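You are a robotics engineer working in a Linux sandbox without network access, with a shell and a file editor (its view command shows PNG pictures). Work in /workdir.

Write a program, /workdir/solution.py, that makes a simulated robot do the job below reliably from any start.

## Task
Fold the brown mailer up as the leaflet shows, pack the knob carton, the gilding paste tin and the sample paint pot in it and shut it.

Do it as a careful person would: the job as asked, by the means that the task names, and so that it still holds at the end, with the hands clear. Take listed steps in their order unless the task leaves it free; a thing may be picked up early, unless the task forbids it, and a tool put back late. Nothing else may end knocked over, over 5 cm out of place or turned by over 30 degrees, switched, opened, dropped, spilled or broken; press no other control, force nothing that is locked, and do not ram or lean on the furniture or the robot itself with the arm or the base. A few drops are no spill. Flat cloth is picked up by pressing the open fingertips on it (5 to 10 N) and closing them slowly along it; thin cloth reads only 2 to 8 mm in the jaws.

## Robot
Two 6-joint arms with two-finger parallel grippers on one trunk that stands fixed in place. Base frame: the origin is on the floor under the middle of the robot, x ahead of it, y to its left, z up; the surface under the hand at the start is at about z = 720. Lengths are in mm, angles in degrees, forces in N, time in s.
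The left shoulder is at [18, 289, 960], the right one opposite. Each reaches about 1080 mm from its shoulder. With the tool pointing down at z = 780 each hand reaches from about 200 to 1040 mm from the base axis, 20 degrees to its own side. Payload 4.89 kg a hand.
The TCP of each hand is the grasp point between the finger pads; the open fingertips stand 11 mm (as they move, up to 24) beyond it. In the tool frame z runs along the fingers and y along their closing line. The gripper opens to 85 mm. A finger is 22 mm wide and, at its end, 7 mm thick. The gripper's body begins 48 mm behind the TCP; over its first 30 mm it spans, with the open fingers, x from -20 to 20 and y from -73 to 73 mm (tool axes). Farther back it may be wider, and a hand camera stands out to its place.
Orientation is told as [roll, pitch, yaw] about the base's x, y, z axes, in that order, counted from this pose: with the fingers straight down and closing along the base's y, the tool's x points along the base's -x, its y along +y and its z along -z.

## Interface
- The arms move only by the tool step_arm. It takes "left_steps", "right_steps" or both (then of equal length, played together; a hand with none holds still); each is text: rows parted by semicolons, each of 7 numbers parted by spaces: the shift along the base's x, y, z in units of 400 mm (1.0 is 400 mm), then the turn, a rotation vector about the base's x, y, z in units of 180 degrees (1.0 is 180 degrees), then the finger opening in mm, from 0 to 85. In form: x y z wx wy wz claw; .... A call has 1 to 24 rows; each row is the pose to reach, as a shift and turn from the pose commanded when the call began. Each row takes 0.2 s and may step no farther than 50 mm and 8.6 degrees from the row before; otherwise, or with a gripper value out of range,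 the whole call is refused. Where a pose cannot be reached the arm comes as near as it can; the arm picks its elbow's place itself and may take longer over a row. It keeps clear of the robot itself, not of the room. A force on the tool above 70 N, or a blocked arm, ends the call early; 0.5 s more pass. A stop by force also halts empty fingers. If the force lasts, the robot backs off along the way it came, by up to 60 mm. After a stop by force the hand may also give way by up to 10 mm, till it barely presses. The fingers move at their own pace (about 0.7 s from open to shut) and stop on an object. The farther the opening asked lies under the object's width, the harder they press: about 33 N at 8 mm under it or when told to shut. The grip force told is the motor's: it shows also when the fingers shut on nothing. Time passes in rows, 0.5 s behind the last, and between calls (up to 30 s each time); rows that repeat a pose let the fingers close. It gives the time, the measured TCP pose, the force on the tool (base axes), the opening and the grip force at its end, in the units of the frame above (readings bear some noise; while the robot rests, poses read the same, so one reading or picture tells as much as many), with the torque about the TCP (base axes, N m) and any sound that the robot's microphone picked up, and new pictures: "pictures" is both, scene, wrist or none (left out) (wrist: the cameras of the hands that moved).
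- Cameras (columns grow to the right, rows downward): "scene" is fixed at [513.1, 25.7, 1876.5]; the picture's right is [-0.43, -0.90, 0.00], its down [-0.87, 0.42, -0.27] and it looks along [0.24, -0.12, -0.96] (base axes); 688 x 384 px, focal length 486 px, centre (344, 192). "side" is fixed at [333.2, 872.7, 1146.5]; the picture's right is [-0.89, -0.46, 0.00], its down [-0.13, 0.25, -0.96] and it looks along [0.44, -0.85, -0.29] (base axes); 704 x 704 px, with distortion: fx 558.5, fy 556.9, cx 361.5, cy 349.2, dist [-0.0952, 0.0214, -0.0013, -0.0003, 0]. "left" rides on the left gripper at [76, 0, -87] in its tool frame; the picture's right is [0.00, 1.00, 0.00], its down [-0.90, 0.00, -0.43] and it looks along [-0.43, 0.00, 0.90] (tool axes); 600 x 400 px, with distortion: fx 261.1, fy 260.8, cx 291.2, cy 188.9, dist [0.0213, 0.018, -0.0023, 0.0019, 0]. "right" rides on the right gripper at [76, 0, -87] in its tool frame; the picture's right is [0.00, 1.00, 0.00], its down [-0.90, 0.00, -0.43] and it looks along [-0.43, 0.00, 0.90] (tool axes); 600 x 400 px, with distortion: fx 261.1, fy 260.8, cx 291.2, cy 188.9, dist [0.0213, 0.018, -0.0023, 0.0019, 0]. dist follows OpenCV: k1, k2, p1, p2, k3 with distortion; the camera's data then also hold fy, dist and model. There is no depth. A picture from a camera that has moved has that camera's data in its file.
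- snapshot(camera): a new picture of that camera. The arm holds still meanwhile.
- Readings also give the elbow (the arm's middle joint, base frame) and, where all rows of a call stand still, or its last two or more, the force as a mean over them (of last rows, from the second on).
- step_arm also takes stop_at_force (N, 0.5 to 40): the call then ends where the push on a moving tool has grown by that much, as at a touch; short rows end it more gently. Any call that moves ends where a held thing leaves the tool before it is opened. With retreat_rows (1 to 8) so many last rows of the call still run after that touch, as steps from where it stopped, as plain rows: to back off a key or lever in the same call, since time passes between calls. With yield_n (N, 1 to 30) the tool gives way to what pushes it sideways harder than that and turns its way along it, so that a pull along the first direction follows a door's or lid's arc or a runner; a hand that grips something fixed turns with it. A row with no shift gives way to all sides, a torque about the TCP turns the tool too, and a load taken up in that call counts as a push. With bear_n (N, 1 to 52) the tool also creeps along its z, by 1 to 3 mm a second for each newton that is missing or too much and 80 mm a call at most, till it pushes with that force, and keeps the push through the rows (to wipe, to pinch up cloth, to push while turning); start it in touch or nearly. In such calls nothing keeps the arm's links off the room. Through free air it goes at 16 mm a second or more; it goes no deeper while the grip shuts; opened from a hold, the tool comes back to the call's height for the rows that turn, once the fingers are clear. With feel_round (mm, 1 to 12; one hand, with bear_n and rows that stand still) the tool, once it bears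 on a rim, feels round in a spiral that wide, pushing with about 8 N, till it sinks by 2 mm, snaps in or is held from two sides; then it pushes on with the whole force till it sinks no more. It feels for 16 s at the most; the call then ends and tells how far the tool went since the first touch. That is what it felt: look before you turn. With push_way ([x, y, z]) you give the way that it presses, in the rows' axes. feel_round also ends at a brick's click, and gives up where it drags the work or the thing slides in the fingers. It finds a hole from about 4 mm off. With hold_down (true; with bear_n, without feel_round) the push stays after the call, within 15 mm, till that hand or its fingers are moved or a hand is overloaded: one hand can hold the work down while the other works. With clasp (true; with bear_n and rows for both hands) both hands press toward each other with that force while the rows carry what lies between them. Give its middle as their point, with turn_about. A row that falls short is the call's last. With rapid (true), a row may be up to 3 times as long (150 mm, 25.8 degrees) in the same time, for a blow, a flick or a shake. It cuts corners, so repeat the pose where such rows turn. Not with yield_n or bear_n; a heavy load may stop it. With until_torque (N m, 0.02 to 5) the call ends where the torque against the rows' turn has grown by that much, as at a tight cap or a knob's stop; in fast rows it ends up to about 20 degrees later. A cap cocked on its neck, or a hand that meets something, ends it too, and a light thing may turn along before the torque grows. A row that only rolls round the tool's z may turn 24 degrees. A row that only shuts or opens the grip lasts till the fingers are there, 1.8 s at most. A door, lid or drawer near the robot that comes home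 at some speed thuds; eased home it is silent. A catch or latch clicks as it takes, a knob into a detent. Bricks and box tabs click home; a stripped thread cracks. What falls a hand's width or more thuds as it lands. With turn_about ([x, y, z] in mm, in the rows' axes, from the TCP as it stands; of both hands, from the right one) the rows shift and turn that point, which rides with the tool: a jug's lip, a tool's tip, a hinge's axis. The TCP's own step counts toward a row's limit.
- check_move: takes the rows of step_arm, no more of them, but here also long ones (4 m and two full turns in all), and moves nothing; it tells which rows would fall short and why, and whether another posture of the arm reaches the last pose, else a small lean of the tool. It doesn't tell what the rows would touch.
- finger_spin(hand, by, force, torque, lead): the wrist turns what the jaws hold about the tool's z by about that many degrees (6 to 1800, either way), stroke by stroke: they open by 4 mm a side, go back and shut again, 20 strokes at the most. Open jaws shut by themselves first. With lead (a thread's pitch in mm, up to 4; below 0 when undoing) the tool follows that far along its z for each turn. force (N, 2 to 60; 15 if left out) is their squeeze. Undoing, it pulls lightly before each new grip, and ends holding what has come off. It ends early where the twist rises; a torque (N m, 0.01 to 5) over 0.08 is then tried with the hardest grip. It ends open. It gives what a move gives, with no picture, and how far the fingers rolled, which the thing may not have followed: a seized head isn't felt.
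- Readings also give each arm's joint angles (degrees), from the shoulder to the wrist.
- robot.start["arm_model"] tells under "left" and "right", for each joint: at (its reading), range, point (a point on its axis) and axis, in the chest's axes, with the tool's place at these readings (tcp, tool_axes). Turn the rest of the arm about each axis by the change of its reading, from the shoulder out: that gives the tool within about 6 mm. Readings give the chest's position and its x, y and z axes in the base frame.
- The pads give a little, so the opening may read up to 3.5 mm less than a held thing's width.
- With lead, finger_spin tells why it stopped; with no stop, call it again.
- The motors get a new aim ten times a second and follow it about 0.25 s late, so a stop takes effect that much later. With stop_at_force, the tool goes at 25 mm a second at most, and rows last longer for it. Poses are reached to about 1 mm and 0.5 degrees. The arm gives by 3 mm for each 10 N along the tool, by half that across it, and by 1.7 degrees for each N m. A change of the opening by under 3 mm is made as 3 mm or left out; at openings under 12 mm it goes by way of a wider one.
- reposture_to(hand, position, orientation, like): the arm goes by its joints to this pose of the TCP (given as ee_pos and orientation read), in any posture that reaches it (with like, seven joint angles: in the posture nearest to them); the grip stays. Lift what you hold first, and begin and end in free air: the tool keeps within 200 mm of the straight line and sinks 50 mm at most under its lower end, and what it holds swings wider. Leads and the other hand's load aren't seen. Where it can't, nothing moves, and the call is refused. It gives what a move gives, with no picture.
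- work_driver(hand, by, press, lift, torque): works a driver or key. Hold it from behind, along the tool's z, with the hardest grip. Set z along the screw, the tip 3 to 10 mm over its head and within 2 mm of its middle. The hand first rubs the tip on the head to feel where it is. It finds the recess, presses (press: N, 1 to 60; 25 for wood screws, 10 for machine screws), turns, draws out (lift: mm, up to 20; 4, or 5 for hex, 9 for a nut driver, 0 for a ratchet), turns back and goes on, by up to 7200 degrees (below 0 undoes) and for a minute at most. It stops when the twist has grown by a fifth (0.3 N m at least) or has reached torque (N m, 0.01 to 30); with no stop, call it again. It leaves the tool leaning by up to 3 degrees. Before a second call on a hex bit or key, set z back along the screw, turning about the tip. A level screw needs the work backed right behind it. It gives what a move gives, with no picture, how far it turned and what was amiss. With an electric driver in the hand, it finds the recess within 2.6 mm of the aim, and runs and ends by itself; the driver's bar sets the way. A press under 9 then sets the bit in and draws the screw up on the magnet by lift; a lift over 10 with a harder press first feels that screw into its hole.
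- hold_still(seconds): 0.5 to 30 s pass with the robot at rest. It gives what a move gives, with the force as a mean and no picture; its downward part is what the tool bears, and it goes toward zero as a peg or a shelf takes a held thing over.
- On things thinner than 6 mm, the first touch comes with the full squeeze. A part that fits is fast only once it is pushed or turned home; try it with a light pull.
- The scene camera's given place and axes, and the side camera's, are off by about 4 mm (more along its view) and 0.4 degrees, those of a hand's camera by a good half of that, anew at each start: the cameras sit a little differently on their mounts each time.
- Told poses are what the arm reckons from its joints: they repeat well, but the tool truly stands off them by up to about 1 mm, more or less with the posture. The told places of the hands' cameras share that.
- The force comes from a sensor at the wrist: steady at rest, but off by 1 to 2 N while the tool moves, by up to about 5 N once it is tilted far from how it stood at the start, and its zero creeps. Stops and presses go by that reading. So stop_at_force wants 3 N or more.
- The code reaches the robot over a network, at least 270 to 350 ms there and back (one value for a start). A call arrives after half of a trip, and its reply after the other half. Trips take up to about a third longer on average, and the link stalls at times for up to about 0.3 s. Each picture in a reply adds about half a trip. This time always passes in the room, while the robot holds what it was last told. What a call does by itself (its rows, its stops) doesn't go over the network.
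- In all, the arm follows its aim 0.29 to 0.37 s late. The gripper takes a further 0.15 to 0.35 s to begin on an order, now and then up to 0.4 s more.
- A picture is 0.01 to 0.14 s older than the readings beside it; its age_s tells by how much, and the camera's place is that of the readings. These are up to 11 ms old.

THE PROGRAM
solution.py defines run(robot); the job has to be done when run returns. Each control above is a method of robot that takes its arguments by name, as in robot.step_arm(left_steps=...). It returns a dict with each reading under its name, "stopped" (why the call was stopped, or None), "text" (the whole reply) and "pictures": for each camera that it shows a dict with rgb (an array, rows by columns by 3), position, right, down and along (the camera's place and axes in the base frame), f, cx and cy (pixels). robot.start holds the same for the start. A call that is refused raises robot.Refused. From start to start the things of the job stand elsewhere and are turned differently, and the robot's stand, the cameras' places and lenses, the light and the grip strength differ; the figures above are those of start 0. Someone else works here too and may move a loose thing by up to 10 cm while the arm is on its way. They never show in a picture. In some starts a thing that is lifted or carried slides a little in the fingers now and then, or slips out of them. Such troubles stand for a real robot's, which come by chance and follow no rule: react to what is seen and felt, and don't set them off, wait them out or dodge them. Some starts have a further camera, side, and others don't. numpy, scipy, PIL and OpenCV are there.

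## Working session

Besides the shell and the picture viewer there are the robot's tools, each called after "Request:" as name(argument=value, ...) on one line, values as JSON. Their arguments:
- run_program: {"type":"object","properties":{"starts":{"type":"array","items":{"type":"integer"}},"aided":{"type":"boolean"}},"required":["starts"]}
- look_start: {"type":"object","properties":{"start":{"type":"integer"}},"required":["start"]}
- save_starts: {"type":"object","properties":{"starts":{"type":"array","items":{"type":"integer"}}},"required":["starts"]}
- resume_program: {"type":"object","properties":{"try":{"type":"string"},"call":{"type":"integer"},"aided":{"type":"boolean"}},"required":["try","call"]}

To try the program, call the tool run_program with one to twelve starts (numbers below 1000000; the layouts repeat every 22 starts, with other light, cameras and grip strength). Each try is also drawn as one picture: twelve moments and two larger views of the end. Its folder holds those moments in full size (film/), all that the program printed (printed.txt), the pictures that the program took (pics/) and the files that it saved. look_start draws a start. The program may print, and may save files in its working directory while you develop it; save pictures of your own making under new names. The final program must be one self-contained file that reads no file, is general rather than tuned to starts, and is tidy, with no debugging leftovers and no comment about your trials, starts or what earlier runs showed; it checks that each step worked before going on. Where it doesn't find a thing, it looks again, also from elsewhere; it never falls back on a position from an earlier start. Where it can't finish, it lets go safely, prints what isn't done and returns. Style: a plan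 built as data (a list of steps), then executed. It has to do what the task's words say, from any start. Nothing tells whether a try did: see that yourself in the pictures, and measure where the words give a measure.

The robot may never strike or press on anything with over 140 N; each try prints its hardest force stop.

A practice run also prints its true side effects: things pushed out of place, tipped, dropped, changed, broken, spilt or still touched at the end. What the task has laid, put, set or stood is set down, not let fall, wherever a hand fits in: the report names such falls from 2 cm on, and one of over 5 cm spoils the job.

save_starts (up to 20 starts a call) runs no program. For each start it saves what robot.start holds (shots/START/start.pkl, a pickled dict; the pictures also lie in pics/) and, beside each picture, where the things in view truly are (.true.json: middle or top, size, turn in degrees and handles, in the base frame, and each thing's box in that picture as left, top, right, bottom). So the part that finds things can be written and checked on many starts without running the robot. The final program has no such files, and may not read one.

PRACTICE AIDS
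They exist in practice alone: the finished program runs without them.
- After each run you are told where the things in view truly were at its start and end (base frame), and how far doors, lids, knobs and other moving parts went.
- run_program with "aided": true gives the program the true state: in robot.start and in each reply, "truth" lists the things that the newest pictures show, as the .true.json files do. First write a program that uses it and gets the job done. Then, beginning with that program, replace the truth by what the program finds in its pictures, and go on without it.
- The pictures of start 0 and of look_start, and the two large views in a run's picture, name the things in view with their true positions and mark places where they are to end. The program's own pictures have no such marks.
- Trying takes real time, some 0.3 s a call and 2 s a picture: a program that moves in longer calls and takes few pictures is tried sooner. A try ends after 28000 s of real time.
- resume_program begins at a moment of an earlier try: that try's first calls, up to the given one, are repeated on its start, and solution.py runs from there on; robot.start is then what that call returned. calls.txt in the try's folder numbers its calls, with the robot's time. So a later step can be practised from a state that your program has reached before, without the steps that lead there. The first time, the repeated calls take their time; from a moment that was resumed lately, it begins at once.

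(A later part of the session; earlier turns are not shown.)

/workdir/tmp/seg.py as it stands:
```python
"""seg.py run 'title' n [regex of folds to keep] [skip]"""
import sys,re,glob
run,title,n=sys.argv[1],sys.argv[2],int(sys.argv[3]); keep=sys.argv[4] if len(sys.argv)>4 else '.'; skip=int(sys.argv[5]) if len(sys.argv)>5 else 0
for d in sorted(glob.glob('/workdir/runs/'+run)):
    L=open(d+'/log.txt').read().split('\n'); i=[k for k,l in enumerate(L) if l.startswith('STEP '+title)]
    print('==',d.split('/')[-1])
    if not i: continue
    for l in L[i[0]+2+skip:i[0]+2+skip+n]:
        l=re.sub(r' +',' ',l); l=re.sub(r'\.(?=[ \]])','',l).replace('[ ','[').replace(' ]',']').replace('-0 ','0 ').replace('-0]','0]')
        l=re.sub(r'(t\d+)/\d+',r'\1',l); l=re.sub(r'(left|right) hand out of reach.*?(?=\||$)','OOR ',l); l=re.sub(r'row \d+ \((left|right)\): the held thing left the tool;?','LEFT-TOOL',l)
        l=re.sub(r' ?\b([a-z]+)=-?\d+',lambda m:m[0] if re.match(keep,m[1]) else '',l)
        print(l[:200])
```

```bash
cd /workdir && for s in 113 116 117 112; do python3 tmp/seg.py "063_start$s" "roll the left" 19 '^(fw|bw|low|lwt|liw|lfe|lbe)$' 3 | cut -c1-150; done
```

```text
== 063_start113
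133 t356 l [-219.6 -0.6 33.9] F[-1 1 1] w0.0/24 | [-0.4 -0.5] -0.1 fw=92 bw=92 low=44 liw=17 RB:92 RF:91
134 t360 l [-118.5 -3.4 67.2] F[-3 1 0] w0.0/20 | [-0.4 -0.6] -0.3 lfe=90 lbe=90 low=88 liw=17 RB:92 RF:91 LF:91 LB:91
135 t366 l [-73.3 -3.1 90.8] F[-1 -2 4] w0.0/20 | [-0.4 -0.2] -0.3 lfe=91 lbe=91 low=90 lwt=62 liw=29 RB:91 RF:91 LF:92 LB:91
136 t368 l [-82.9 12.3 87] F[3 0 2] w50.5/1 | [-0.3 0.1] -0.6 lfe=90 lbe=90 low=90 lwt=56 liw=37 RB:91 RF:91 LB:92 LF:91
137 t371 r [87.2 0 68.7] F[1 0 4] w22.0/0 | [-0.3 0.1] -0.6 lfe=90 lbe=90 low=90 lwt=57 liw=37 RB:84 RF:85 LB:85 LF:84
138 t375 l [-81.2 12.2 49] F[2 1 3] w38.8/0 | [-0.7 0.1] -0.6 lfe=90 lbe=90 low=88 lwt=94 liw=52 LB:85 LF:84 RB:84 RF:85
139 t378 r [87.4 0.9 61.4] F[0 -1 16] w24.8/1 | [-0.7 0.1] -0.6 lfe=90 lbe=90 low=89 lwt=96 liw=49 LB:90 RB:90 LF:90 RF:90
140 t381 l [-87.8 10.6 49.7] F[9 1 1] w19.5/24 | [-2.4 -0.2] -0.3 lfe=90 lbe=90 low=89 lwt=86 liw=80 LB:88 RB:90 LF:88 RF:90
141 t382 l [-88.1 10.5 49.7] F[8 1 1] w19.2/24 | [-2.7 -0.2] -0.3 lfe=90 lbe=90 low=89 lwt=85 liw=81 LB:88 RB:90 LF:88 RF:90
## setback: the inner wall has not come down
142 t384 l [-88.4 10.2 49.3] F[2 0 1] w44.5/0 | [-2.7 -0.5] -0.3 lfe=90 lbe=90 low=89 lwt=82 liw=66 LB:90 RB:90 LF:90 RF:90
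143 t391 r [86.1 1.5 64.2] F[1 0 5] w52.5/0 | [-3.7 -1.8] -1.2 lfe=89 lbe=89 low=88 lwt=80 liw=67 LB:85 RB:84 LF:84 RF:85
144 t393 l [-91.8 -32.7 103.7] F[1 0 0] w44.5/0 | [-4.5 -3.8] 0.0 lfe=85 lbe=84 low=50 lwt=55 liw=44 RB:84 RF:82 LF:83 LB:85
145 t395 r [88.4 -13 124.1] F[0 -1 -1] w49.5/0 | [-4.2 -4.8] 0.0 lfe=85 lbe=84 low=50 lwt=55 liw=44 LF:71 RF:70 LB:64 RB:64
146 t400 l [-259.5 -39.7 170] F[1 1 0] w0.0/23 r [259.6 -39.7 169.7] F[0 0 0] w0.0/24 | [-4.2 -4.8] 0.0 lfe=85 lbe=84 low=50 lwt=55 liw=44 LF:71 RF:70
147 t402 r [-0.3 -20.4 249.8] F[0 0 0] w0.0/24 | [-4.4 -4.5] 0.2 fw=72 lfe=85 lbe=84 low=50 lwt=55 liw=44 LF:71 LB:64
148 snapshot right
149 t405 r [259.9 -39.4 169.5] F[0 0 0] w0.0/24 | [-0.7 -0.1] -0.2 lfe=85 lbe=84 low=50 lwt=55 liw=44 LF:71 RF:70 LB:64
 LOOK look c149 [539.2 10] -88.0 share 0.77 fw=73 bw=64 lfe=97 lbe=88 low=79 lwt=10 liw=10
== 063_start116
135 t363 l [-219.6 -0.1 35.1] F[0 1 -1] w0.0/24 | [-0.2 0] 0.1 fw=92 bw=92 low=44 liw=18 RB:92 RF:91
136 t366 l [-118.2 -3.5 66.5] F[-4 2 -1] w0.0/20 | [-0.3 -0.1] 0.1 lfe=89 lbe=89 low=87 liw=18 RB:92 RF:91 LF:91 LB:92
137 t372 l [-73.5 -4 90] F[-4 -2 6] w0.0/20 | [-0.3 -0.1] 0.1 lfe=91 lbe=91 low=90 lwt=61 liw=30 RB:92 RF:91 LF:92 LB:91
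138 t374 l [-83.2 12.2 86.9] F[-2 -1 2] w50.8/1 | [-0.3 -0.1] 0.1 lfe=90 lbe=90 low=90 lwt=56 liw=35 RB:92 RF:91 LB:91 LF:92
139 t376 r [88.8 0.5 69.2] F[0 0 5] w22.9/0 | [-0.3 -0.1] 0.1 lfe=90 lbe=90 low=90 lwt=57 liw=35 RB:83 RF:83 LB:82 LF:84
140 t381 l [-81.1 11.5 48.7] F[-2 0 2] w38.9/0 | [-0.3 -0.1] 0.1 lfe=89 lbe=89 low=89 lwt=90 liw=56 LB:82 LF:84 RB:83 RF:83
141 t382 r [88.7 1.6 61.1] F[1 0 14] w25.5/1 | [-0.3 -0.1] 0.1 lfe=89 lbe=89 low=88 lwt=91 liw=54 LB:90 RB:90 RF:90 LF:90
142 t385 l [-89.3 10.6 50.5] F[-5 -1 2] w18.0/22 LEFT-TOOL | [-3.6 -0.5] -0.2 lfe=90 lbe=90 low=89 lwt=81 liw=87 LB:86 RB:89 LF:86 RF:90
143 t387 l [-89.3 10.7 48.1] F[-4 0 2] w17.1/20 | [-3.6 -0.5] -0.2 lfe=90 lbe=90 low=90 lwt=77 liw=91 LB:87 RB:88 LF:87 RF:90
144 t388 l [-89.4 10.6 48] F[-4 0 2] w16.8/19 | [-3.6 -0.5] -0.2 lfe=90 lbe=90 low=90 lwt=76 liw=94 LB:87 RB:88 LF:87 RF:90
## setback: the inner wall has not come down
145 t390 l [-89.2 10.5 48.2] F[-3 -1 1] w41.5/1 | [-3.6 -0.5] -0.2 lfe=89 lbe=89 low=88 lwt=75 liw=76 LB:88 RB:88 LF:89 RF:90
146 t396 r [89.1 3.4 67.1] F[0 0 6] w52.5/0 | [-5.3 -2.1] -1.1 lfe=89 lbe=89 low=88 lwt=74 liw=76 LB:80 RB:80 LF:83 RF:83
147 t398 l [-89.6 -32.9 102.9] F[-3 0 0] w41.5/0 | [-5.6 -4.1] 0.1 lfe=88 lbe=84 low=51 lwt=52 liw=50 RB:80 RF:83 LF:85 LB:80
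148 t400 r [88.5 -12.1 129.8] F[0 0 0] w49.3/0 | [-5.6 -4.5] -0.2 lfe=88 lbe=84 low=51 lwt=52 liw=50 LF:70 LB:64 RF:70 RB:64
149 t406 l [-259.6 -39.7 170.7] F[-1 0 0] w0.0/23 r [260.1 -39.3 169.9] F[0 1 0] w0.0/24 | [-5.6 -4.5] -0.2 lfe=88 lbe=84 low=51 lwt=52 liw=50 LF:70 R
150 t408 r [-0.4 -19.7 250.3] F[0 0 -1] w0.0/24 | [-5.6 -4.3] -0.2 fw=71 lfe=88 lbe=84 low=51 lwt=52 liw=50 LF:70 LB:64
151 snapshot right
152 t412 r [259.9 -39.2 169.9] F[0 0 0] w0.0/24 | [-0.9 0.4] -0.3 lfe=88 lbe=84 low=51 lwt=52 liw=50 LF:70 RF:70 LB:64
== 063_start117
141 t358 l [-219.7 -0.6 34.9] F[0 -2 -1] w0.0/25 | [-1.4 -0.4] -0.1 fw=92 bw=92 low=45 liw=18 RB:92 RF:91
142 t361 l [-118.2 -3.6 67.2] F[-3 -1 0] w0.0/24 | [-1.1 -0.2] -0.1 lfe=90 lbe=90 low=89 liw=18 RB:92 RF:91 LF:90 LB:91
143 t367 l [-73.7 -3.9 89.6] F[-1 -1 5] w0.0/24 | [-1.1 -0.2] -0.1 lfe=90 lbe=90 low=90 lwt=61 liw=31 RB:91 RF:91 LF:92 LB:91
144 t369 l [-82.9 12.4 86.9] F[2 0 2] w50.0/0 | [-1.1 -0.2] -0.1 lfe=89 lbe=89 low=81 lwt=60 liw=40 RB:91 RF:91 LB:91 LF:92
145 t372 r [87.8 1 72.3] F[0 -1 3] w22.0/0 LEFT-TOOL | [-1.1 -0.2] -0.1 lfe=86 lbe=87 low=81 lwt=60 liw=40 RB:78 RF:70 LB:78 LF:71
146 t373 r [88.5 1 68.9] F[1 1 7] w22.0/0 | [-1.1 -0.2] -0.1 lfe=86 lbe=88 low=81 lwt=60 liw=40 RB:82 RF:70 LB:82 LF:70
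147 t378 l [-79 11.5 56.4] F[3 0 3] w39.6/5 LEFT-TOOL | [-2.8 0.1] -0.4 lfe=89 lbe=89 low=89 lwt=32 liw=102 LB:82 RB:82 RF:70 LF:70
148 t380 l [-79.1 11.7 54.8] F[2 -1 3] w39.6/5 LEFT-TOOL | [-3.1 0.1] -0.4 lfe=89 lbe=89 low=89 lwt=32 liw=104 LB:82 RB:82 RF:70 LF:70
149 t381 l [-79 12 53.8] F[2 0 3] w40.0/6 LEFT-TOOL | [-3.5 0.1] -0.4 lfe=89 lbe=89 low=89 lwt=32 liw=104 LB:82 RB:82 RF:71 LF:70
150 t383 l [-79.5 11.8 53.5] F[2 0 3] w39.6/4 LEFT-TOOL | [-3.8 -0.2] -0.7 lfe=89 lbe=89 low=89 lwt=32 liw=105 LB:80 RB:80 RF:72 LF:71
151 t384 l [-79.5 11.7 52.6] F[4 0 10] w38.8/3 | [-3.8 -0.2] -0.7 lfe=89 lbe=89 low=89 lwt=33 liw=106 LB:80 RB:79 RF:72 LF:71
152 t386 r [88.2 0.7 60.9] F[-1 -2 7] w23.6/0 | [-3.8 -0.2] -0.7 lfe=89 lbe=90 low=89 lwt=33 liw=106 LB:91 RB:90 RF:72 LF:72
153 t389 l [-88.4 10.5 51.5] F[8 2 7] w30.4/28 | [-8.5 -0.1] -0.1 lfe=89 lbe=90 low=90 lwt=34 liw=114 LB:90 RB:90 RF:71 LF:72
154 t390 l [-89.4 10.4 51.6] F[6 1 7] w28.4/28 | [-8.5 -0.1] -0.1 lfe=89 lbe=90 low=90 lwt=36 liw=114 LB:90 RB:90 RF:72 LF:73
## setback: the inner wall has not come down
155 t392 l [-89.3 10.2 51.4] F[3 0 1] w53.2/0 | [-8.5 -0.5] 0.2 lfe=89 lbe=89 low=88 lwt=38 liw=98 LB:89 RB:90 RF:72 LF:74
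156 t399 r [87.5 -0.8 61.2] F[0 -2 3] w50.4/0 | [-11.4 0.6] -1.0 lfe=89 lbe=89 low=88 lwt=39 liw=96 LB:81 RB:81 LF:73
157 t401 l [-90.8 -33.1 103.1] F[2 0 0] w53.2/0 | [-10.8 -2.4] 1.5 lfe=85 lbe=84 low=50 lwt=32 liw=67 RB:81 LF:70 LB:81
158 t403 r [88.3 -11.2 127.2] F[-1 0 0] w48.0/0 | [-10.1 -1.7] 1.5 fw=70 lfe=85 lbe=84 low=50 lwt=32 liw=67 LF:69 LB:63 RB:63
== 063_start112
139 t365 l [-219.8 -0.5 34.1] F[-1 0 0] w0.0/24 | [-0.5 0.7] 0.4 fw=92 bw=92 low=44 liw=15 RB:92 RF:91
140 t368 l [-118 -4.2 66.9] F[-4 -1 0] w0.0/20 | [-0.6 0.6] 0.3 lfe=89 lbe=89 low=88 liw=15 RB:92 RF:91 LF:91 LB:91
141 t374 l [-73.3 -4.2 90.4] F[-2 -2 7] w0.0/20 | [2.1 1.3] 0.0 lfe=90 lbe=90 low=90 lwt=63 liw=28 RB:91 RF:92 LF:92 LB:91
142 t377 l [-82.8 11.6 87.2] F[1 -2 4] w50.4/0 | [2.1 1.3] 0.0 lfe=90 lbe=90 low=90 lwt=59 liw=33 RB:91 RF:92 LB:91 LF:92
143 t380 r [87.5 0.8 70.3] F[0 0 4] w22.8/0 LEFT-TOOL | [2.1 1.6] -0.3 lfe=90 lbe=90 low=90 lwt=60 liw=33 RF:81 RB:80 LB:81 LF:80
144 t382 r [88.5 0 67.3] F[0 0 6] w21.6/0 | [2.1 1.6] -0.3 lfe=90 lbe=90 low=90 lwt=60 liw=33 RF:85 RB:84 LB:86 LF:85
145 t386 l [-80.6 10.9 49] F[2 0 4] w38.9/1 | [2.1 1.6] -0.3 lfe=90 lbe=90 low=90 lwt=92 liw=56 LB:86 LF:83 RF:84 RB:84
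146 t388 r [87.7 1 61.9] F[2 1 19] w24.0/3 | [1.7 1.6] -0.3 lfe=89 lbe=89 low=88 lwt=93 liw=54 LB:90 LF:88 RF:88 RB:89
147 t392 l [-89.3 9.1 49.5] F[4 0 4] w12.4/8 | [-0.6 1.3] 0.0 lfe=90 lbe=90 low=90 lwt=70 liw=106 LB:90 LF:89 RF:89 RB:89
148 t394 l [-90 9.6 49.6] F[-2 -2 3] w9.2/23 | [-0.6 1.3] 0.0 lfe=90 lbe=90 low=90 lwt=70 liw=110 LB:89 LF:89 RF:89 RB:89
149 t396 r [87.8 0.5 62.3] F[0 1 9] w23.6/0 | [-0.3 1.3] 0.0 lfe=90 lbe=90 low=90 lwt=70 liw=110 LB:89 LF:88 RF:88 RB:89
150 t399 l [-90 9.8 42.6] F[-2 -3 28] w9.6/23 heard: click, click | [-0.3 1.3] 0.0 lfe=90 lbe=90 low=90 lwt=81 liw=99 LB:89 LF:88 RF:88 RB:89
151 t401 l [-90.1 9.7 42.7] F[1 -1 2] w40.4/0 | [-0.3 1.3] 0.0 lfe=90 lbe=90 low=90 lwt=81 liw=98 LB:89 LF:88 RF:88 RB:89
152 t403 l [-90.1 -5.5 93.2] F[0 0 0] w0.0/22 | [-0.3 1.3] 0.0 lfe=90 lbe=90 low=90 lwt=81 liw=98 RF:88 RB:89 LF:88 LB:89
153 t406 l [-88.8 -5.4 86.1] F[-1 -7 31] w0.0/19 | [-0.3 1.3] 0.0 lfe=90 lbe=90 low=90 lwt=93 liw=87 RF:88 RB:89 LF:88 LB:89
154 t407 l [-89.9 -16.2 122] F[0 0 0] w0.0/21 | [-0.3 1.3] 0.0 lfe=90 low=90 lwt=92 liw=87 RF:88 RB:89 LF:88
155 t409 r [88 -0.5 72.5] F[1 0 0] w20.8/0 LEFT-TOOL | [-0.6 1] -0.3 lfe=90 low=90 lwt=92 liw=87 RF:88 RB:90 LF:88
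156 t410 r [87.9 -0.4 75.1] F[0 0 0] w20.8/0 | [-0.6 1] -0.3 lfe=90 low=90 lwt=92 liw=87 RF:88 RB:90 LF:88
157 t412 r [88 -12.5 144.3] F[1 0 0] w20.8/0 | [-0.6 0.8] -0.6 lfe=90 lbe=90 low=90 lwt=92 liw=87 LF:87 LB:89 RF:88
```

```bash
cd /workdir && for s in 118 112 114 115 119; do python3 tmp/seg.py "063_start$s" "roll the right" 11 '^(fw|bw|row|rwt|riw)$' 3 | cut -c1-150 | sed 's/ [LR][FB]:[0-9]*//g'; done; for s in 114 115 118 119; do python3 tmp/seg.py "063_start$s" "roll the left" 11 '^(low|lwt|liw)$' 5 | cut -c1-150; done; sed -n '/^UNDER_FLAP/,$p' tmp/src_058/f_fold.py
```

```text
== 063_start118
160 t429 r [219.6 -0.1 34.7] F[2 0 1] w0.0/22 | [0.2 0] -0.1 fw=90 bw=91 row=45 riw=20
161 t433 r [117 -4 66] F[5 1 1] w0.0/20 | [0.2 0.2] -0.2 row=90 riw=20
162 t439 r [72.2 -3.5 88.3] F[2 0 2] w0.0/22 | [0.5 0.9] 0.1 row=88 rwt=68 riw=30
163 t441 r [82.2 12.4 86] F[2 1 0] w50.1/0 | [0.5 0.9] 0.1 row=71 rwt=70 riw=38
164 t445 r [79.3 11.4 84.2] F[3 -1 7] w38.4/2 row 16 (right): F passed its limit at 77 N ( | [0.1 1.9] 0.1 row=78 rwt=85 riw=22
## setback: a hand was stopped: stopped in row 16 (right hand): the force on the tool passed its limit at 77 N (the readings are from after the stop);
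165 t448 l [-89.5 -4.5 44.5] F[-1 1 0] w34.5/0 | [0.1 2.2] 0.4 row=78 rwt=84 riw=22
166 t450 l [-89 -23.8 130.8] F[-1 1 -1] w34.5/0 | [0 2.3] 0.2 row=78 rwt=84 riw=22
167 t453 r [76.5 -33.1 134.7] F[1 2 -1] w37.5/0 | [-1.7 -0.8] -0.8 rwt=48 riw=24
168 t456 l [-260 -39.4 170.5] F[0 0 0] w0.0/22 r [260.6 -40.5 170.3] F[2 1 0] w0.0/24 | [-1.8 -0.6] -0.5 row=49 rwt=48 riw=24
169 t458 r [0 -20.5 249.7] F[2 1 0] w0.0/24 | [-1.5 -0.5] -0.5 fw=90 riw=24
== 063_start112
165 t432 r [220.1 -0.2 34.6] F[0 2 2] w0.0/24 | [0 1.4] 0.3 fw=89 bw=91 row=44 riw=20
166 t436 r [117.4 -4.1 66.9] F[2 2 2] w0.0/20 | [-0.1 1.5] 0.3 row=88 riw=20
167 t441 r [73 -3.8 89.3] F[2 0 3] w0.0/24 | [-0.1 2.2] 0.3 row=90 rwt=62 riw=30
168 t445 r [83.3 12.5 85.8] F[1 -1 2] w50.4/0 | [-0.1 2.2] 0.3 row=79 rwt=64 riw=38
169 t449 r [80.5 11.7 48.1] F[1 0 2] w37.9/1 | [-0.1 2.2] 0.3 row=88 rwt=94 riw=51
170 t452 r [89.4 10.5 48.1] F[-1 0 1] w12.8/12 | [0.9 2.2] 0.3 row=90 rwt=71 riw=104
171 t453 r [90.5 10.8 48.3] F[3 0 1] w9.6/19 | [0.9 2.2] 0.3 row=90 rwt=70 riw=110
172 t456 r [90.6 10.9 40.5] F[6 -2 24] w9.6/20 heard: click, click | [0.6 2.2] 0.3 row=90 rwt=81 riw=100
173 t458 r [90.9 10.6 40.7] F[1 0 2] w40.4/0 | [0.6 2.2] 0.3 row=90 rwt=81 riw=98
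174 t461 r [90.1 -5.2 92.4] F[0 0 0] w0.0/21 | [0.6 2.2] 0.3 row=90 rwt=81 riw=98
175 t463 r [88.4 -4.7 84.9] F[1 -6 29] w0.0/21 | [0.6 2.2] 0.3 row=90 rwt=94 riw=86
== 063_start114
160 t426 r [221.1 0 34.4] F[0 0 0] w0.0/22 | [1.2 2.1] 0.3 fw=90 bw=91 row=43 riw=20
161 t430 r [117.4 -4.6 65.9] F[2 1 1] w0.0/19 | [1.1 2.1] 0.3 row=90 riw=20
162 t436 r [72.2 -4.4 88] F[1 0 3] w0.0/22 | [1.1 2.8] 0.3 row=90 rwt=65 riw=29
163 t438 r [82.8 11.6 85.5] F[0 2 1] w49.9/0 | [1.1 2.8] 0.3 row=77 rwt=66 riw=36
164 t442 r [81 10.9 48.1] F[0 2 1] w38.4/0 | [1.1 2.8] 0.3 row=89 rwt=97 riw=46
165 t446 r [88.8 9.8 48.5] F[-3 1 0] w16.3/17 | [1.8 2.8] 0.3 row=89 rwt=78 riw=92
166 t448 r [91.6 9.9 48.1] F[3 1 0] w9.6/24 | [1.8 2.8] 0.3 row=90 rwt=71 riw=109
167 t450 r [91.1 9.5 45.7] F[6 -3 37] w9.6/25 heard: click, click | [1.8 2.8] 0.3 row=90 rwt=81 riw=99
168 t453 r [91.2 9.7 45.2] F[1 2 0] w40.3/0 | [1.8 2.8] 0.3 row=90 rwt=82 riw=98
169 t456 r [90 -5.1 92.8] F[0 1 0] w0.0/20 | [1.8 2.8] 0.3 row=90 rwt=82 riw=98
170 t458 r [88.8 -5.2 84.6] F[0 -5 28] w0.0/19 | [1.8 2.8] 0.3 row=90 rwt=94 riw=86
== 063_start115
159 t440 r [220.3 -0.5 35.2] F[1 0 0] w0.0/34 | [0.8 1.1] 0.2 fw=88 bw=87 row=41 riw=20
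160 t443 r [117.4 -3.8 66.2] F[2 -1 1] w0.0/35 | [0.8 1] 0.1 row=90 riw=20
161 t449 r [73 -3.5 88.3] F[1 -1 4] w0.0/34 | [0.8 1.7] 0.4 row=90 rwt=66 riw=30
162 t452 r [82.8 12.5 85.7] F[-1 -1 2] w49.9/1 | [1.1 1.7] 0.4 row=74 rwt=67 riw=38
163 t456 r [80.1 11.3 48.5] F[0 1 4] w38.4/0 | [1.1 1.7] 0.4 row=88 rwt=92 riw=51
164 t459 r [90.1 10.5 48.2] F[0 -2 2] w13.4/17 | [1.8 1.7] 0.4 row=90 rwt=70 riw=103
165 t461 r [91.1 10.2 48] F[6 -3 2] w9.6/38 | [1.4 2] 0.1 row=90 rwt=70 riw=110
166 t463 r [91.2 10.1 47.2] F[8 -4 41] w9.6/38 | [1.1 2] 0.1 row=90 rwt=71 riw=109
167 t465 r [91.1 9.8 45.8] F[9 -5 50] w9.6/38 heard: click, click | [1.1 2] 0.1 row=90 rwt=81 riw=99
168 t467 r [89.2 9.6 29] F[1 -4 12] w40.3/0 | [1.5 3] 0.7 row=90 rwt=92 riw=88
169 t470 r [89.7 -4.5 92.4] F[0 0 1] w0.0/34 | [1.5 2.7] 0.4 row=90 rwt=92 riw=88
== 063_start119
181 t462 r [220.1 -0.6 34.7] F[-1 1 0] w0.0/20 | [0.5 1.8] -0.0 fw=88 bw=91 row=45 riw=19
182 t465 r [117.4 -3.9 67] F[0 2 0] w0.0/16 | [0.5 1.9] 0.0 row=89 riw=19
183 t471 r [73 -4.2 89.2] F[1 0 2] w0.0/20 | [0.5 2.5] 0.0 row=89 rwt=66 riw=28
184 t473 r [83 11.3 87.2] F[0 0 0] w50.3/0 | [0.5 2.5] 0.0 row=75 rwt=69 riw=35
185 t476 r [77.5 11.8 57.2] F[-1 0 1] w48.5/0 LEFT-TOOL | [0.5 2.5] 0.0 row=88 rwt=87 riw=42
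186 t478 r [80.9 11.2 48.7] F[-1 1 0] w38.8/1 | [0.5 2.5] 0.0 row=88 rwt=95 riw=50
187 t481 r [89.1 10 48.9] F[-5 0 -2] w15.6/12 | [1.5 2.6] 0.0 row=89 rwt=75 riw=96
188 t483 r [91.2 10.3 48.5] F[2 0 -1] w9.2/17 | [1.5 2.6] 0.0 row=90 rwt=70 riw=110
189 t485 r [90.7 10.4 41.3] F[4 0 23] w9.5/18 heard: click, click | [1.5 2.6] 0.0 row=90 rwt=80 riw=100
190 t488 r [91.2 10.2 40.4] F[0 0 -1] w40.5/0 | [1.5 2.6] 0.0 row=90 rwt=80 riw=99
191 t490 r [90 -5 93] F[0 1 0] w0.0/17 | [1.5 2.6] 0.0 row=90 rwt=80 riw=99
== 063_start114
137 t367 l [-73.8 -4.7 89.8] F[-3 -2 3] w0.0/22 | [1 0.7] -0.4 low=90 lwt=63 liw=30 RB:91 RF:92 LF:91 LB:91
138 t370 l [-83.3 11.4 86.9] F[-1 -1 0] w50.4/1 | [1 0.7] -0.4 low=78 lwt=64 liw=38 RB:91 RF:92 LB:91 LF:91
139 t372 r [87 0.1 69.3] F[0 1 5] w22.1/0 | [1 0.7] -0.4 low=78 lwt=64 liw=38 RB:82 RF:83 LB:82 LF:83
140 t376 l [-81.3 10.7 48.9] F[0 0 1] w38.7/1 | [0.6 0.7] -0.4 low=88 lwt=86 liw=60 LB:82 LF:83 RB:82 RF:83
141 t378 r [86.8 0.9 61] F[0 0 12] w25.3/1 | [0.6 0.7] -0.4 low=88 lwt=87 liw=59 LB:90 RB:90 LF:90 RF:90
142 t382 l [-88.6 9.7 49] F[4 -1 -1] w16.3/15 | [-1 0.4] -0.1 low=89 lwt=77 liw=93 LB:88 LF:88 RB:90 RF:90
143 t385 l [-90.7 10 48.7] F[-1 -1 -3] w9.6/12 | [-0.4 1.1] -0.4 low=90 lwt=70 liw=110 LB:89 LF:89 RB:90 RF:90
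144 t386 r [87.1 0.5 61.8] F[0 1 4] w24.0/0 | [-0.4 1.1] -0.4 low=90 lwt=70 liw=110 LB:89 LF:89 RB:90 RF:90
145 t390 l [-90.1 10 42.4] F[-5 -2 23] w9.6/29 heard: click, click | [0.3 0.7] -0.4 low=90 lwt=80 liw=100 LB:90 LF:89 RB:90 RF:90
146 t392 l [-90.2 9.8 42.5] F[-1 -1 -2] w40.3/0 | [0.3 0.4] -0.1 low=90 lwt=80 liw=100 LB:89 LF:90 RB:90 RF:90
147 t395 l [-90 -5.9 93.4] F[0 0 0] w0.0/21 | [0.3 0.4] -0.1 low=90 lwt=80 liw=100 RB:90 RF:90 LF:90 LB:89
== 063_start115
136 t383 l [-73 -4.3 89.5] F[-1 -1 2] w0.0/36 | [-0.6 0] 0.0 low=90 lwt=55 liw=37 RB:91 RF:91 LF:92 LB:91
137 t385 l [-82.6 12 87.5] F[0 -1 1] w49.9/1 | [-0.6 0.4] -0.3 low=90 lwt=49 liw=41 RB:91 RF:91 LB:92 LF:91
138 t388 r [87 1.1 69.3] F[1 0 6] w22.1/0 | [-0.6 0.4] -0.3 low=90 lwt=50 liw=42 RB:82 RF:82 LB:84 LF:82
139 t392 l [-80.7 11.3 49.5] F[-1 -1 2] w38.4/1 | [-0.6 0.4] -0.3 low=88 lwt=87 liw=56 LB:82 LF:82 RB:82 RF:82
140 t394 r [87 1.9 61.5] F[0 0 15] w23.7/2 | [-0.6 0.4] -0.3 low=88 lwt=88 liw=55 LB:90 RB:90 RF:90 LF:90
141 t397 l [-90.1 9.7 49.6] F[-2 0 0] w14.4/14 LEFT-TOOL | [-1.3 -0.3] 0.0 low=89 lwt=73 liw=99 LB:89 RB:89 LF:88 RF:89
142 t398 l [-89.4 10.3 48.9] F[-2 -1 0] w13.4/16 | [-0.9 0.1] 0.0 low=90 lwt=70 liw=103 LB:88 RB:88 LF:90 RF:89
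143 t400 l [-90.2 10.4 49] F[-4 0 0] w9.3/26 | [0.1 0] 0.0 low=90 lwt=70 liw=111 LB:88 RB:88 LF:90 RF:89
144 t401 r [87 2.4 67.8] F[0 0 3] w22.1/0 | [0.7 0] 0.0 low=90 lwt=70 liw=111 LB:85 LF:85 RB:85 RF:84
145 t404 l [-89.5 9.9 46.6] F[-6 -4 37] w9.6/27 heard: click, click | [0.7 0] 0.0 low=90 lwt=82 liw=99 LB:85 LF:85 RB:85 RF:84
146 t406 l [-89.4 10.2 46.5] F[-1 0 0] w40.3/0 | [1.1 0.4] -0.3 low=90 lwt=81 liw=98 LB:86 LF:87 RB:86 RF:87
== 063_start118
137 t372 l [-72.8 -4.3 90.2] F[-3 0 3] w0.0/20 | [0.2 -0.9] 0.1 low=90 lwt=60 liw=31 RB:91 RF:91 LF:92 LB:91
138 t375 l [-82.3 11.5 87] F[0 1 1] w50.4/1 | [0.2 -0.9] 0.1 low=90 lwt=55 liw=36 RB:91 RF:91 LB:91 LF:92
139 t378 r [87.7 0.1 71] F[1 2 4] w22.5/0 LEFT-TOOL | [0.2 -0.9] 0.1 low=90 lwt=55 liw=36 RB:80 RF:80 LB:80 LF:80
140 t379 r [87.8 0.1 67.8] F[2 2 6] w23.7/0 | [0.2 -0.9] 0.1 low=90 lwt=55 liw=36 RB:85 RF:83 LB:84 LF:85
141 t383 l [-80.6 10.3 49.6] F[0 2 0] w38.4/0 | [0.2 -0.9] 0.1 low=90 lwt=94 liw=50 LB:84 RB:85 LF:85 RF:84
142 t386 r [87.5 0.7 62.1] F[1 1 18] w24.9/2 | [0.2 -0.9] 0.1 low=88 lwt=97 liw=47 LB:90 RB:90 RF:89 LF:89
143 t389 l [-89.2 10.2 50.2] F[0 2 -1] w14.4/16 | [-1.4 -0.6] -0.2 low=89 lwt=73 liw=100 LB:89 RB:90 RF:89 LF:88
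144 t392 l [-90.6 9.9 49.2] F[-5 3 -1] w9.3/23 | [-1.1 -0.9] 0.1 low=90 lwt=70 liw=110 LB:90 RB:90 RF:89 LF:89
145 t393 r [87.3 0.7 62.4] F[0 2 10] w23.7/0 | [-1.1 -0.9] 0.1 low=90 lwt=70 liw=110 LB:90 RB:90 RF:89 LF:89
146 t396 l [-90.6 9.7 46.4] F[-8 -5 33] w9.6/23 heard: click, click | [-1.1 -0.9] 0.1 low=90 lwt=80 liw=100 LB:90 RB:90 LF:89 RF:89
147 t398 l [-90.8 9.7 46.4] F[-2 1 -1] w40.5/0 | [-1.1 -0.9] 0.1 low=90 lwt=80 liw=99 LB:89 RB:90 LF:89 RF:89
== 063_start119
157 t406 l [-72.4 -3.9 89.3] F[-2 -1 4] w0.0/15 | [1.5 0.1] -0.5 low=90 lwt=64 liw=29 RB:91 RF:91 LF:91 LB:92
158 t409 l [-82.9 12.3 86.4] F[1 0 3] w50.0/0 | [1.5 0.1] -0.5 low=81 lwt=63 liw=37 RB:91 RF:91 LB:92 LF:91
159 t412 r [88 0.8 71.2] F[0 0 4] w22.8/0 LEFT-TOOL | [1.5 -0.2] -0.8 low=81 lwt=63 liw=37 RB:80 RF:79 LB:80 LF:79
160 t413 r [88 0.4 68.1] F[0 1 6] w23.6/0 | [1.5 -0.2] -0.8 low=81 lwt=63 liw=37 RB:85 RF:82 LB:84 LF:82
161 t417 l [-81.1 12 48.8] F[1 1 2] w38.4/0 | [1.2 -0.2] -0.8 low=89 lwt=89 liw=58 LB:84 RB:85 LF:82 RF:82
162 t420 r [87.5 0.5 62] F[1 -1 20] w27.5/4 | [1.2 -0.2] -0.8 low=88 lwt=91 liw=55 LB:90 RB:89 RF:88 LF:87
163 t423 l [-88.6 10.4 49.2] F[3 2 1] w15.6/13 | [-1.5 0.1] -0.5 low=89 lwt=75 liw=96 LB:88 RB:90 LF:86 RF:87
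164 t425 l [-91 10.3 48.4] F[-2 1 1] w9.5/25 | [-1.2 0.1] -0.5 low=90 lwt=74 liw=106 LB:90 RB:90 LF:87 RF:87
165 t427 r [87.5 0.8 62.9] F[0 0 10] w24.8/0 | [-0.5 0.1] -0.5 low=90 lwt=74 liw=106 LB:90 RB:90 LF:87 RF:87
166 t429 l [-90.3 10.5 45] F[-6 -3 34] w9.5/25 heard: click, click | [-0.5 0.1] -0.5 low=90 lwt=81 liw=99 LB:90 LF:87 RB:90 RF:87
167 t432 l [-90.6 10.4 45.1] F[0 1 1] w40.5/0 | [-0.5 0.1] -0.5 low=90 lwt=81 liw=98 LB:89 LF:88 RB:90 RF:87
UNDER_FLAP = [(227, 10, 18), (206, 11, 20), (200, 18, 26), (185, 28, 34), (160, 36, 42),
              (135, 44, 45), (112, 51, 40), (96, 52, 30)]


def under_flap(side, u, z, lean, pitch=0):
    azimuth = 90 - 90 * side
    return aim((side * u, 0, z), pitched(pitch) @ tilted(azimuth, lean, azimuth), 0, (-11, 0, REACH))


def raise_flap(job, side):
    """Lift the long side flap off the table and crease it at the base."""
    arms, azimuth = job.arms, 90 - 90 * side
    arms.hold_down(-side, -side * 20, 0, tilted(azimuth + 180, 5, -90), 40,
                   brace=(side * 0.15, 0), height=100)
    if sum(job.mailer.folds[name] for name in both(side, 0, *FLAP)) < 12:
        pry(arms, side, (side * 154.6, 0), azimuth, 58.9, 55, 17)
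    push = [under_flap(side, *row) for row in UNDER_FLAP]
    arms.travel({side: [under_flap(side, 227, 70, 18), push[0]]})
    arms.move({side: [*push, under_flap(side, 87, 51, 28), STAY, STAY]}, 14)
    arms.travel({side: [*push[:-4:-1], under_flap(side, 175, 55, 40),
                        under_flap(side, 230, 130, 20)]}, 25)
    arms.back_off(-side, 100)


def hold_ears(arms, side):
    """Stand front and back wall upright by pressing down on the tops of their ears.

    Gives the pose in which the fingers just rest there.
    """
    def on_ears(wall, lean):
        slant = wall - 50
        opening = min(85, 2 * (49.5 - 61.5 * sind(slant)))
        v = (56.5 - 54.5 * sind(slant)) * sind(lean) / max(np.tan(np.radians(slant)), 0.3)
        return aim((side * 95, v, CARD / 2 + 54.5 * cosd(slant)),
                   tilted(-90, lean, 90 - 90 * side), opening, (0, 0, reach(opening)))

    start = on_ears(55, 0)
    arms.travel({side: [shifted(start, 90 * UP)._replace(opening=85), Pose(start.position + 14 * UP)]})
    zero = arms.force(side)
    path = [on_ears(wall, np.interp(wall, [72, 88], [0, 10]))
            for wall in (55, 55, 58, 62, 66, 70, 74, 78, 82, 86, 90, 92, 92) for _ in range(2)]
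    arms.move({side: [*path, shifted(path[-1], -18 * UP), STAY]}, 4)
    require((arms.force(side) - zero)[2] > 18, "the fingers slipped off the ears")
    return path[-1]


def over_wall(u, z, opening, pitch=15):
    return aim((u, 0, z), pitched(pitch) @ upright(), opening)


def hold_wall(arms, side):
    """Hold the tray down by its finished side wall."""
    arms.travel({side: [over_wall(side * 90, 100, 36), over_wall(side * 90, 24, 36)]})
    require(5 < arms.grip(side, 0) < 16, "the side wall is not between the fingers")
    arms.bear(side, 25)


def release_wall(arms, side):
    arms.pushes.pop(side)
    arms.grip(side, 36)


# The inner fingertip's u and z, the opening, and the wrist's lean outwards.
CREASE = [(107, 52, 0, 25), (103, 68, 0, 18), (100, 75, 0, 10), (89, 73, 0, 3), (86, 68, 0, 0),
          (83, 62, 0, 0), (82, 58, 0, 0), (78, 62, 0, 0), (68, 69, 0, 0), (58, 70, 50, 0)]
ROLL = [(50, 60, 52, 0), (50, 50, 52, 0), (54, 40, 48, 0), (62, 30, 38, 0), (70, 24, 28, 0),
        (78, 22, 20, 0), (90, 22, 0, 0)]


def roll_wall(job, side):
    """Roll the flap over the ears and pinch it down inside, until its tabs click into the base."""
    def astride(u, z, opening, lean):
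        axes = pitched(15) @ tilted(0, side * lean, -90)
        return aim((side * u, 0, z), axes, opening, (0, side * opening / 2, reach(opening)))

    def twisted(angle):
        return aim((side * 94.8, -36 * sind(15), 22 + 36 * cosd(15) - angle / 8),
                   pitched(15) @ tilted(0, -side * angle, -90), 0,
                   (0, -side * (4.5 + 18 * sind(angle)), REACH - 36))

    def press_ears(depth):
        if side == LEFT:
            arms.move({RIGHT: [shifted(on_ears, -depth * UP), STAY]}, 4)

    arms, clicks = job.arms, job.arms.clicks
    on_ears = (hold_ears if side == LEFT else hold_wall)(arms, -side)
    push = [under_flap(side, *row, 15 * (row[0] < 120)) for row in UNDER_FLAP]
    arms.travel({side: [under_flap(side, 240, 90, 18), push[0]]})
    arms.move({side: push}, 14)
    arms.move({side: [astride(*row) for row in CREASE] + [STAY] * 3}, 8)
    press_ears(-2)
    arms.move({side: [pose for row in ROLL for pose in (astride(*row), STAY, STAY)]}, 8)
    require(arms.width(side) < 16, "the inner wall has not come down")
    press_ears(6)
    arms.move({side: [pose for angle in (4, 8, 12) for pose in (twisted(angle), STAY, STAY)]}, 8)
    arms.grip(side, 40)
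    arms.travel({side: [over_wall(side * 90, 85, 40, 12), over_wall(side * 90, 75, 0, 12),
                        STAY, STAY, over_wall(side * 90, 70, 0, 12)]})
    arms.move({side: [over_wall(side * 90, 50, 0, 12), STAY]}, 4)
    arms.back_off(side, 50)
    press_ears(-10)
    if side == RIGHT:
        release_wall(arms, LEFT)
    arms.back_off(-side)
    require(arms.clicks > clicks, "the tabs have not clicked in")
    job.mailer = job.mailer.changed(folds=both(side, 90, *FLAP, "front ear", "back ear"))
```

```bash
cd /workdir && python3 tmp/seg.py "063_start115" "pack the sample" 34 '^$' | cut -c1-170 | sed 's/ [LR][FB]:[0-9]*//g; s/| \[.*//' ; for s in 112 114 119; do python3 tmp/seg.py "063_start$s" "fold the lid" 70 '^(l|t)$' 20 | cut -c1-150 | sed 's/ [LR][FB]:[0-9]*//g' | grep -vE '\[-?2[56][0-9]|snapshot|r \[(190|189|-?[01]\.|0 )' ; done
```

```text
== 063_start115
212 t580 r [460.1 190 360.2] F[0 -1 -1] w0.0/36 
213 snapshot right
 TOP ['sample paint pot'] floor 9.0 r 260 0.80 [846 -490 729] az 0 err [-2 -1] true z 745 yaw -98
214 t582 r [249.7 80.4 360.2] F[0 0 0] w0.0/35 
215 snapshot right
 TOP ['sample paint pot'] floor 9.0 r 260 1.12 [846 -488 729] az 0 err [-2 1] true z 745 yaw -98
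216 t586 r [488 351.2 179.4] F[0 0 0] w0.0/36 
217 snapshot right
 TOP ['sample paint pot'] floor 9.0 r 110 1.21 [848 -490 729] az 0 err [0 -1] true z 745 yaw -98
 TOP ['sample paint pot'] floor 9.0 r 10 1.19 [848 -490 729] az 0 err [0 -1] true z 745 yaw -98
218 t590 r [503.7 302.2 86] F[0 0 0] w60.8/0 
219 t592 r [503.3 301.3 46.1] F[1 0 0] w60.8/0 
220 t594 r [503.3 301.4 46.1] F[1 0 1] w39.0/17 
221 t597 r [365.4 167.8 56.5] F[0 0 0] w35.2/0 LEFT-TOOL 
## setback: the load slipped out of the fingers
222 t599 l [-259.7 -39.6 239.4] F[0 0 0] w0.0/34 
223 t601 r [364.6 160.1 126.1] F[0 0 0] w35.2/0 
224 t605 l [-260.3 -40 169.7] F[-1 0 0] w0.0/34 r [260.1 -40.8 170.3] F[0 0 0] w0.0/35 
225 t607 r [-0.2 -19.6 249.6] F[0 -1 0] w0.0/34 
226 snapshot right
227 t610 r [260.4 -39.6 169.7] F[0 0 0] w0.0/34 
 LOOK look c227 [533.4 7.7] -88.8 share 0.96
 TRUE err [0.6 -0.8] -0.2
 TOP ['sample paint pot'] floor 3.0 r 80 0.75 [551 -17 723] az 0 err [-223 387] true z 743 yaw -98
## check failed: the sample paint pot is not in the tray
## pack the sample paint pot
228 t614 r [459.9 190.4 359.8] F[0 0 0] w0.0/34 
229 snapshot right
 TOP ['sample paint pot'] floor 9.0 r 260 1.02 [772 -398 729] az 0 err [-2 6] true z 743 yaw -98
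230 t617 r [398.1 277.6 178.9] F[0 -1 0] w0.0/34 
231 snapshot right
 TOP ['sample paint pot'] floor 9.0 r 110 1.09 [774 -398 729] az 0 err [0 6] true z 743 yaw -98
 TOP ['sample paint pot'] floor 0 r 10 1.07 [775 -398 720] az 0 err [1 6] true z 743 yaw -98
232 t620 r [411.4 231.3 77.4] F[1 0 1] w60.2/0 
== 063_start112
 LOOK look c254 [536.4 5.3] -90.7 share 0.98
 LOOK look c258 [537.1 3.8] -90.8 share 0.88 t=51
 TRUE err [1 -1.2] -0.39 t=50
STEP shut the lid after call 258
## shut the lid
261 t686 r [-4.7 69.2 266.1] F[1 0 -1] w44.4/0 | [-1.2 1.2] 0.5 t=50
262 t689 l [-14.9 80.6 41.6] F[-1 -1 -2] w0.0/24 r [-4.8 45.4 191.2] F[2 -1 5] w35.5/1 | [-1.1 -0.3] 0.7 l=4 t=88
263 t695 r [-5 -39.2 114.1] F[1 -3 4] w36.0/1 | [-2.4 0.9] 0.2 l=56 t=112
264 t697 r [-4.9 -41 97.5] F[2 -5 4] w36.8/3 | [-2.5 1.2] 0.3 l=66 t=116
265 t702 r [-4.9 -42.1 85] F[1 1 2] w0.0/20 | [-2.4 -7.5] 1.3 l=88 t=91
266 t704 r [-4.7 -41.7 80.1] F[4 -3 19] w0.0/21 | [-2.4 -7.5] 1.3 l=92 t=88
267 t706 r [-4.8 -42.4 142.4] F[0 0 0] w0.0/24 | [-2.5 -7.3] 0.9 l=92 t=88
268 t707 l [-14.2 121.4 96.9] F[-1 -1 -2] w0.0/23 | [-2.4 -7.5] 1.3 l=92 t=88
 LOOK look c273 [529.3 4.9] -90.1 share 0.95 l=102 t=68
## check failed: the lid is not shut
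## shut the lid
276 t732 r [-5.5 -88.2 186.9] F[2 0 1] w48.4/0 | [-1.6 0.6] 0.1 l=92
277 t735 l [-14.4 80.3 41.8] F[-1 -1 -2] w0.0/23 r [-4.9 -39.6 125] F[1 0 1] w39.1/0 | [-1.5 0.1] 0.4 l=91 t=88
278 t738 r [-4.7 -39.8 97] F[2 0 1] w35.2/0 | [-1.4 0] 0.6 l=91 t=88
279 t742 r [-5.6 -42.6 84.8] F[0 0 0] w0.0/24 | [-1.4 -0.6] 0.6 l=91 t=88
280 t744 r [-4.8 -43.2 79.8] F[3 -3 16] w0.0/20 | [-1.4 -0.6] 0.6 l=92 t=88
281 t746 r [-4.6 -43.1 142.6] F[1 0 0] w0.0/24 | [-1.5 -0.5] 0.2 l=92 t=88
282 t747 l [-14.9 121.8 96.6] F[-1 -1 -2] w0.0/23 | [-1.4 -0.6] 0.6 l=92 t=88
 LOOK look c287 [527.7 5.1] -89.7 share 0.93 l=85 t=89
## The mailer is folded, packed and shut.

== 063_start114
 LOOK look c249 [545.8 -1.3] -89.4 share 0.98
 LOOK look c253 [547.2 -3.6] -89.7 share 0.90 l=-2 t=49
 TRUE err [2.1 0] -0.4 t=48
STEP shut the lid after call 253
## shut the lid
256 t689 r [-4.4 70.6 265.1] F[0 0 0] w44.5/0 | [-2 0] 0.5 t=48
257 t693 l [-14.9 80.7 41.9] F[2 2 0] w0.0/22 r [-4.9 44.2 191.3] F[-1 -1 4] w35.5/1 | [-2.4 -0.5] 0.1 l=4 t=87
258 t698 r [-4.9 -40.3 114.1] F[-1 -3 3] w36.0/1 | [-2.6 1.4] -0.0 l=62 t=109
259 t700 r [-4.9 -42 97.3] F[0 -4 2] w36.0/2 | [-2.6 2.4] -0.3 l=72 t=114
260 t705 r [-4.4 -43.1 85.4] F[-1 -1 0] w0.0/22 | [-3.6 -3.5] 0.8 l=88 t=92
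261 t707 r [-4.2 -43.1 79.6] F[3 -4 16] w0.0/19 | [-3.6 -3.5] 0.8 l=92 t=88
262 t709 r [-4.8 -42.9 142.7] F[0 0 -1] w0.0/22 | [-3.6 -3.5] 0.8 l=92 t=88
263 t710 l [-15.2 121.6 97.6] F[1 1 0] w0.0/22 | [-3.6 -3.5] 0.8 l=92 t=88
 LOOK look c268 [542.8 -2.2] -88.7 share 0.96 l=83 t=91
 TRUE err [2.1 -0.9] 0.26 l=92 t=88
## check failed: the lid is not shut
## shut the lid
271 t735 r [-5.4 -87.8 186.4] F[1 1 0] w48.3/0 | [-2 1] -0.2 l=92
272 t739 l [-15.1 80.8 40.9] F[1 2 1] w0.0/22 r [-5.6 -39.6 124.5] F[0 1 0] w39.2/0 | [-2.1 0.5] -0.1 l=92 t=88
273 t741 r [-5.1 -39.6 96.2] F[0 1 0] w35.2/0 | [-2.1 0.6] -0.3 l=92 t=88
274 t746 r [-5.1 -42.6 83.8] F[-1 0 0] w0.0/21 | [-2.2 -0.1] -0.3 l=92 t=88
275 t748 r [-5.3 -42.6 79.8] F[0 -1 2] w0.0/21 row 4 (right): F changed by as much as was a | [-2.2 -0.1] -0.3 l=92 t=88
276 t750 r [-5.1 -42.8 149.1] F[0 0 -1] w0.0/21 | [-2.1 -0.1] -0.3 l=92 t=88
277 t752 l [-15.3 121.6 95.7] F[2 1 0] w0.0/22 | [-2.2 -0.1] -0.3 l=92 t=88
 LOOK look c282 [541.6 -2.3] -88.7 share 0.97 l=84 t=91
 TRUE err [2.2 -1.1] 0.26 l=92 t=88
## check failed: the lid is not shut
## Giving up (2 tries did not do it) Not done: shut the lid.

== 063_start119
 LOOK look c271 [542.6 -6] -91.7 share 0.92 t=51
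 LOOK look c275 [542.2 -8.4] -91.8 share 0.93 t=53
STEP shut the lid after call 275
## shut the lid
278 t708 r [-5.1 69.8 266] F[0 0 0] w44.4/0 | [-1.4 2] -0.4 t=52
279 t711 l [-15.4 81.2 41.2] F[0 -1 -1] w0.0/20 r [-5.1 44.8 190.9] F[0 0 5] w36.0/1 | [-1.3 0.5] -0.2 l=4 t=91
280 t717 r [-5.2 -39.5 114] F[0 -3 2] w36.0/2 | [-1.1 2.1] 0.2 l=61 t=110
281 t719 r [-5.1 -41 97.8] F[0 -5 1] w36.4/2 | [-1.1 3.1] 0.3 l=70 t=115
282 t723 r [-5.1 -42.2 84.9] F[0 0 0] w0.0/14 | [-1.2 -6] 0.8 l=89 t=91
283 t725 r [-5.2 -41.7 80.8] F[4 -4 19] w0.0/15 | [-1.2 -6] 0.8 l=92 t=88
284 t727 r [-4.8 -42.7 142.8] F[0 1 0] w0.0/20 | [-1.3 -6] 0.8 l=92 t=88
285 t728 l [-15.4 122 96.3] F[0 -1 0] w0.0/20 | [-1.2 -6] 0.8 l=92 t=88
 LOOK look c290 [534.9 -7.8] -90.6 share 0.95 l=102 t=69
 TRUE err [1 -1.4] 0.41 l=92 t=88
## check failed: the lid is not shut
## shut the lid
293 t754 r [-5.4 -88.1 187.1] F[0 0 -1] w48.8/0 | [-1.1 1.3] -0.5 l=92
294 t757 l [-14.8 80.4 42] F[0 0 -1] w0.0/20 r [-4.8 -39.9 125.2] F[0 0 -1] w40.0/0 | [-1 -0.3] -0.3 l=92 t=88
295 t760 r [-4.6 -39.6 96.7] F[0 0 -1] w38.1/0 | [-0.8 -0.3] -0.4 l=92 t=88
296 t764 r [-4.8 -42.2 84.6] F[0 1 0] w0.0/20 | [-0.8 -0.3] -0.4 l=92 t=88
297 t766 r [-4.9 -42.2 80.9] F[0 0 2] w0.0/20 row 4 (right): F changed by as much as was a | [-0.8 -0.3] -0.4 l=92 t=88
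298 t768 r [-4.5 -42.8 150.5] F[0 1 -1] w0.0/20 | [-1 -0.3] -0.3 l=92 t=88
299 t770 l [-14.8 121.7 96.5] F[0 -1 0] w0.0/21 | [-0.8 -0.3] -0.4 l=92 t=88
 LOOK look c304 [530.5 -7.8] -90.7 share 0.93 l=86 t=89
## The mailer is folded, packed and shut.
```

```bash
cd /workdir && python3 tmp/seg.py "063_start115" "pack the sample" 18 '^$' 34 | cut -c1-170 | sed 's/ [LR][FB]:[0-9]*//g; s/| \[.*//' ; grep -h -E 'LEFT|left the tool' runs/063_start115/log.txt | tail -3 | cut -c1-330; for s in 112 114 119 115; do python3 tmp/seg.py "063_start$s" "pack the knob" 100 '^$' | grep -E 'w(3[0-9]|4[0-3])\.[0-9]/[1-9]' | cut -c1-90 | sed 's/| \[.*//' | awk '{print $(NF)}' | tr '\n' ' '; echo; done; ls runs/063_start115/pics | tail -12 | grep png; cat runs/063_start115/pics/*.true.json 2>/dev/null | head -0
```

```text
== 063_start115
233 t622 r [410.6 231.2 36.6] F[1 0 0] w60.2/0 
234 t625 r [409.5 231 38.3] F[0 1 4] w43.2/30 
235 t628 r [328.1 144.1 56.5] F[1 0 0] w35.8/0 LEFT-TOOL 
## setback: the load slipped out of the fingers
236 t630 l [-260.3 -40.4 239.9] F[0 0 0] w0.0/34 
237 t632 r [328 137 126.1] F[0 0 0] w35.8/0 
238 t634 l [-259.7 -40 169.7] F[-1 0 0] w0.0/34 r [259.5 -40.3 169.9] F[0 1 0] w0.0/36 
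239 t637 r [-0.6 -19.8 250.3] F[1 0 0] w0.0/36 
240 snapshot right
241 t641 r [259.6 -39.4 169.9] F[0 0 0] w0.0/36 
 LOOK look c241 [532.8 7.9] -88.8 share 0.92
 TRUE err [0.4 -1.5] -0.22
 TOP ['sample paint pot'] floor 3.0 r 80 0.73 [514 40 723] az 0 err [-228 404] true z 737 yaw -98
## check failed: the sample paint pot is not in the tray
## Giving up (2 tries did not do it) Not done: pack the sample paint pot; fold the lid's wings and tuck; shut the lid.
242 t643 l [-259.5 -39.9 240.3] F[-1 0 0] w0.0/34 
243 t645 r [258.9 -39.9 239.5] F[0 0 -1] w0.0/36 

141 t397/644 l [-90.1   9.7  49.6] F[-2.  0.  0.] w14.4/14 row 9 (left): the held thing left the tool;  | [-1.3 -0.3] 0.0 lfe=90 lbe=90 low=89 lwt=73 liw=99 rfe=87 rbe=93 row=42 riw=20 LB:89 RB:89 LF:88 RF:89
221 t597/912 r [365.4 167.8  56.5] F[ 0. -0.  0.] w35.2/0 row 10 (right): the held thing left the tool | [-0.6  0.7] 0.2 fw=89 lfe=90 lbe=90 low=90 lwt=90 liw=90 LF:89 LB:88
235 t628/941 r [328.1 144.1  56.5] F[ 1. -0.  0.] w35.8/0 row 8 (right): the held thing left the tool; | [-0.6  0.6] 0.0 lfe=90 lbe=90 low=90 lwt=90 liw=90 rbe=90 row=90 rwt=93 LF:89 LB:88 RB:88
w33.6/13 w33.6/13 w33.6/13 w33.6/13 was w42.8/17 w42.8/17 w42.8/17 w42.8/17 | w39.1/18 w39.1/17 w39.1/18 w39.1/17 was 
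w33.6/8 w33.6/8 w33.6/8 w33.6/8 was w42.9/18 w42.9/18 w42.9/18 w42.9/17 a w39.7/18 w39.7/18 w39.7/18 w39.7/18 was 
w33.7/9 w33.7/9 w33.7/10 w33.7/10 was w42.8/18 w42.8/18 w42.8/18 w42.8/18 a w39.6/18 w39.6/18 w39.6/18 w39.6/19 | 
w33.6/13 w33.6/13 w33.6/13 w33.6/13 was w42.2/18 w42.2/17 w42.2/18 w42.2/18 was w39.0/17 w43.2/30 
259_right.png
262_right.png
271_right.png
274_right.png
277_right.png
286_right.png
```

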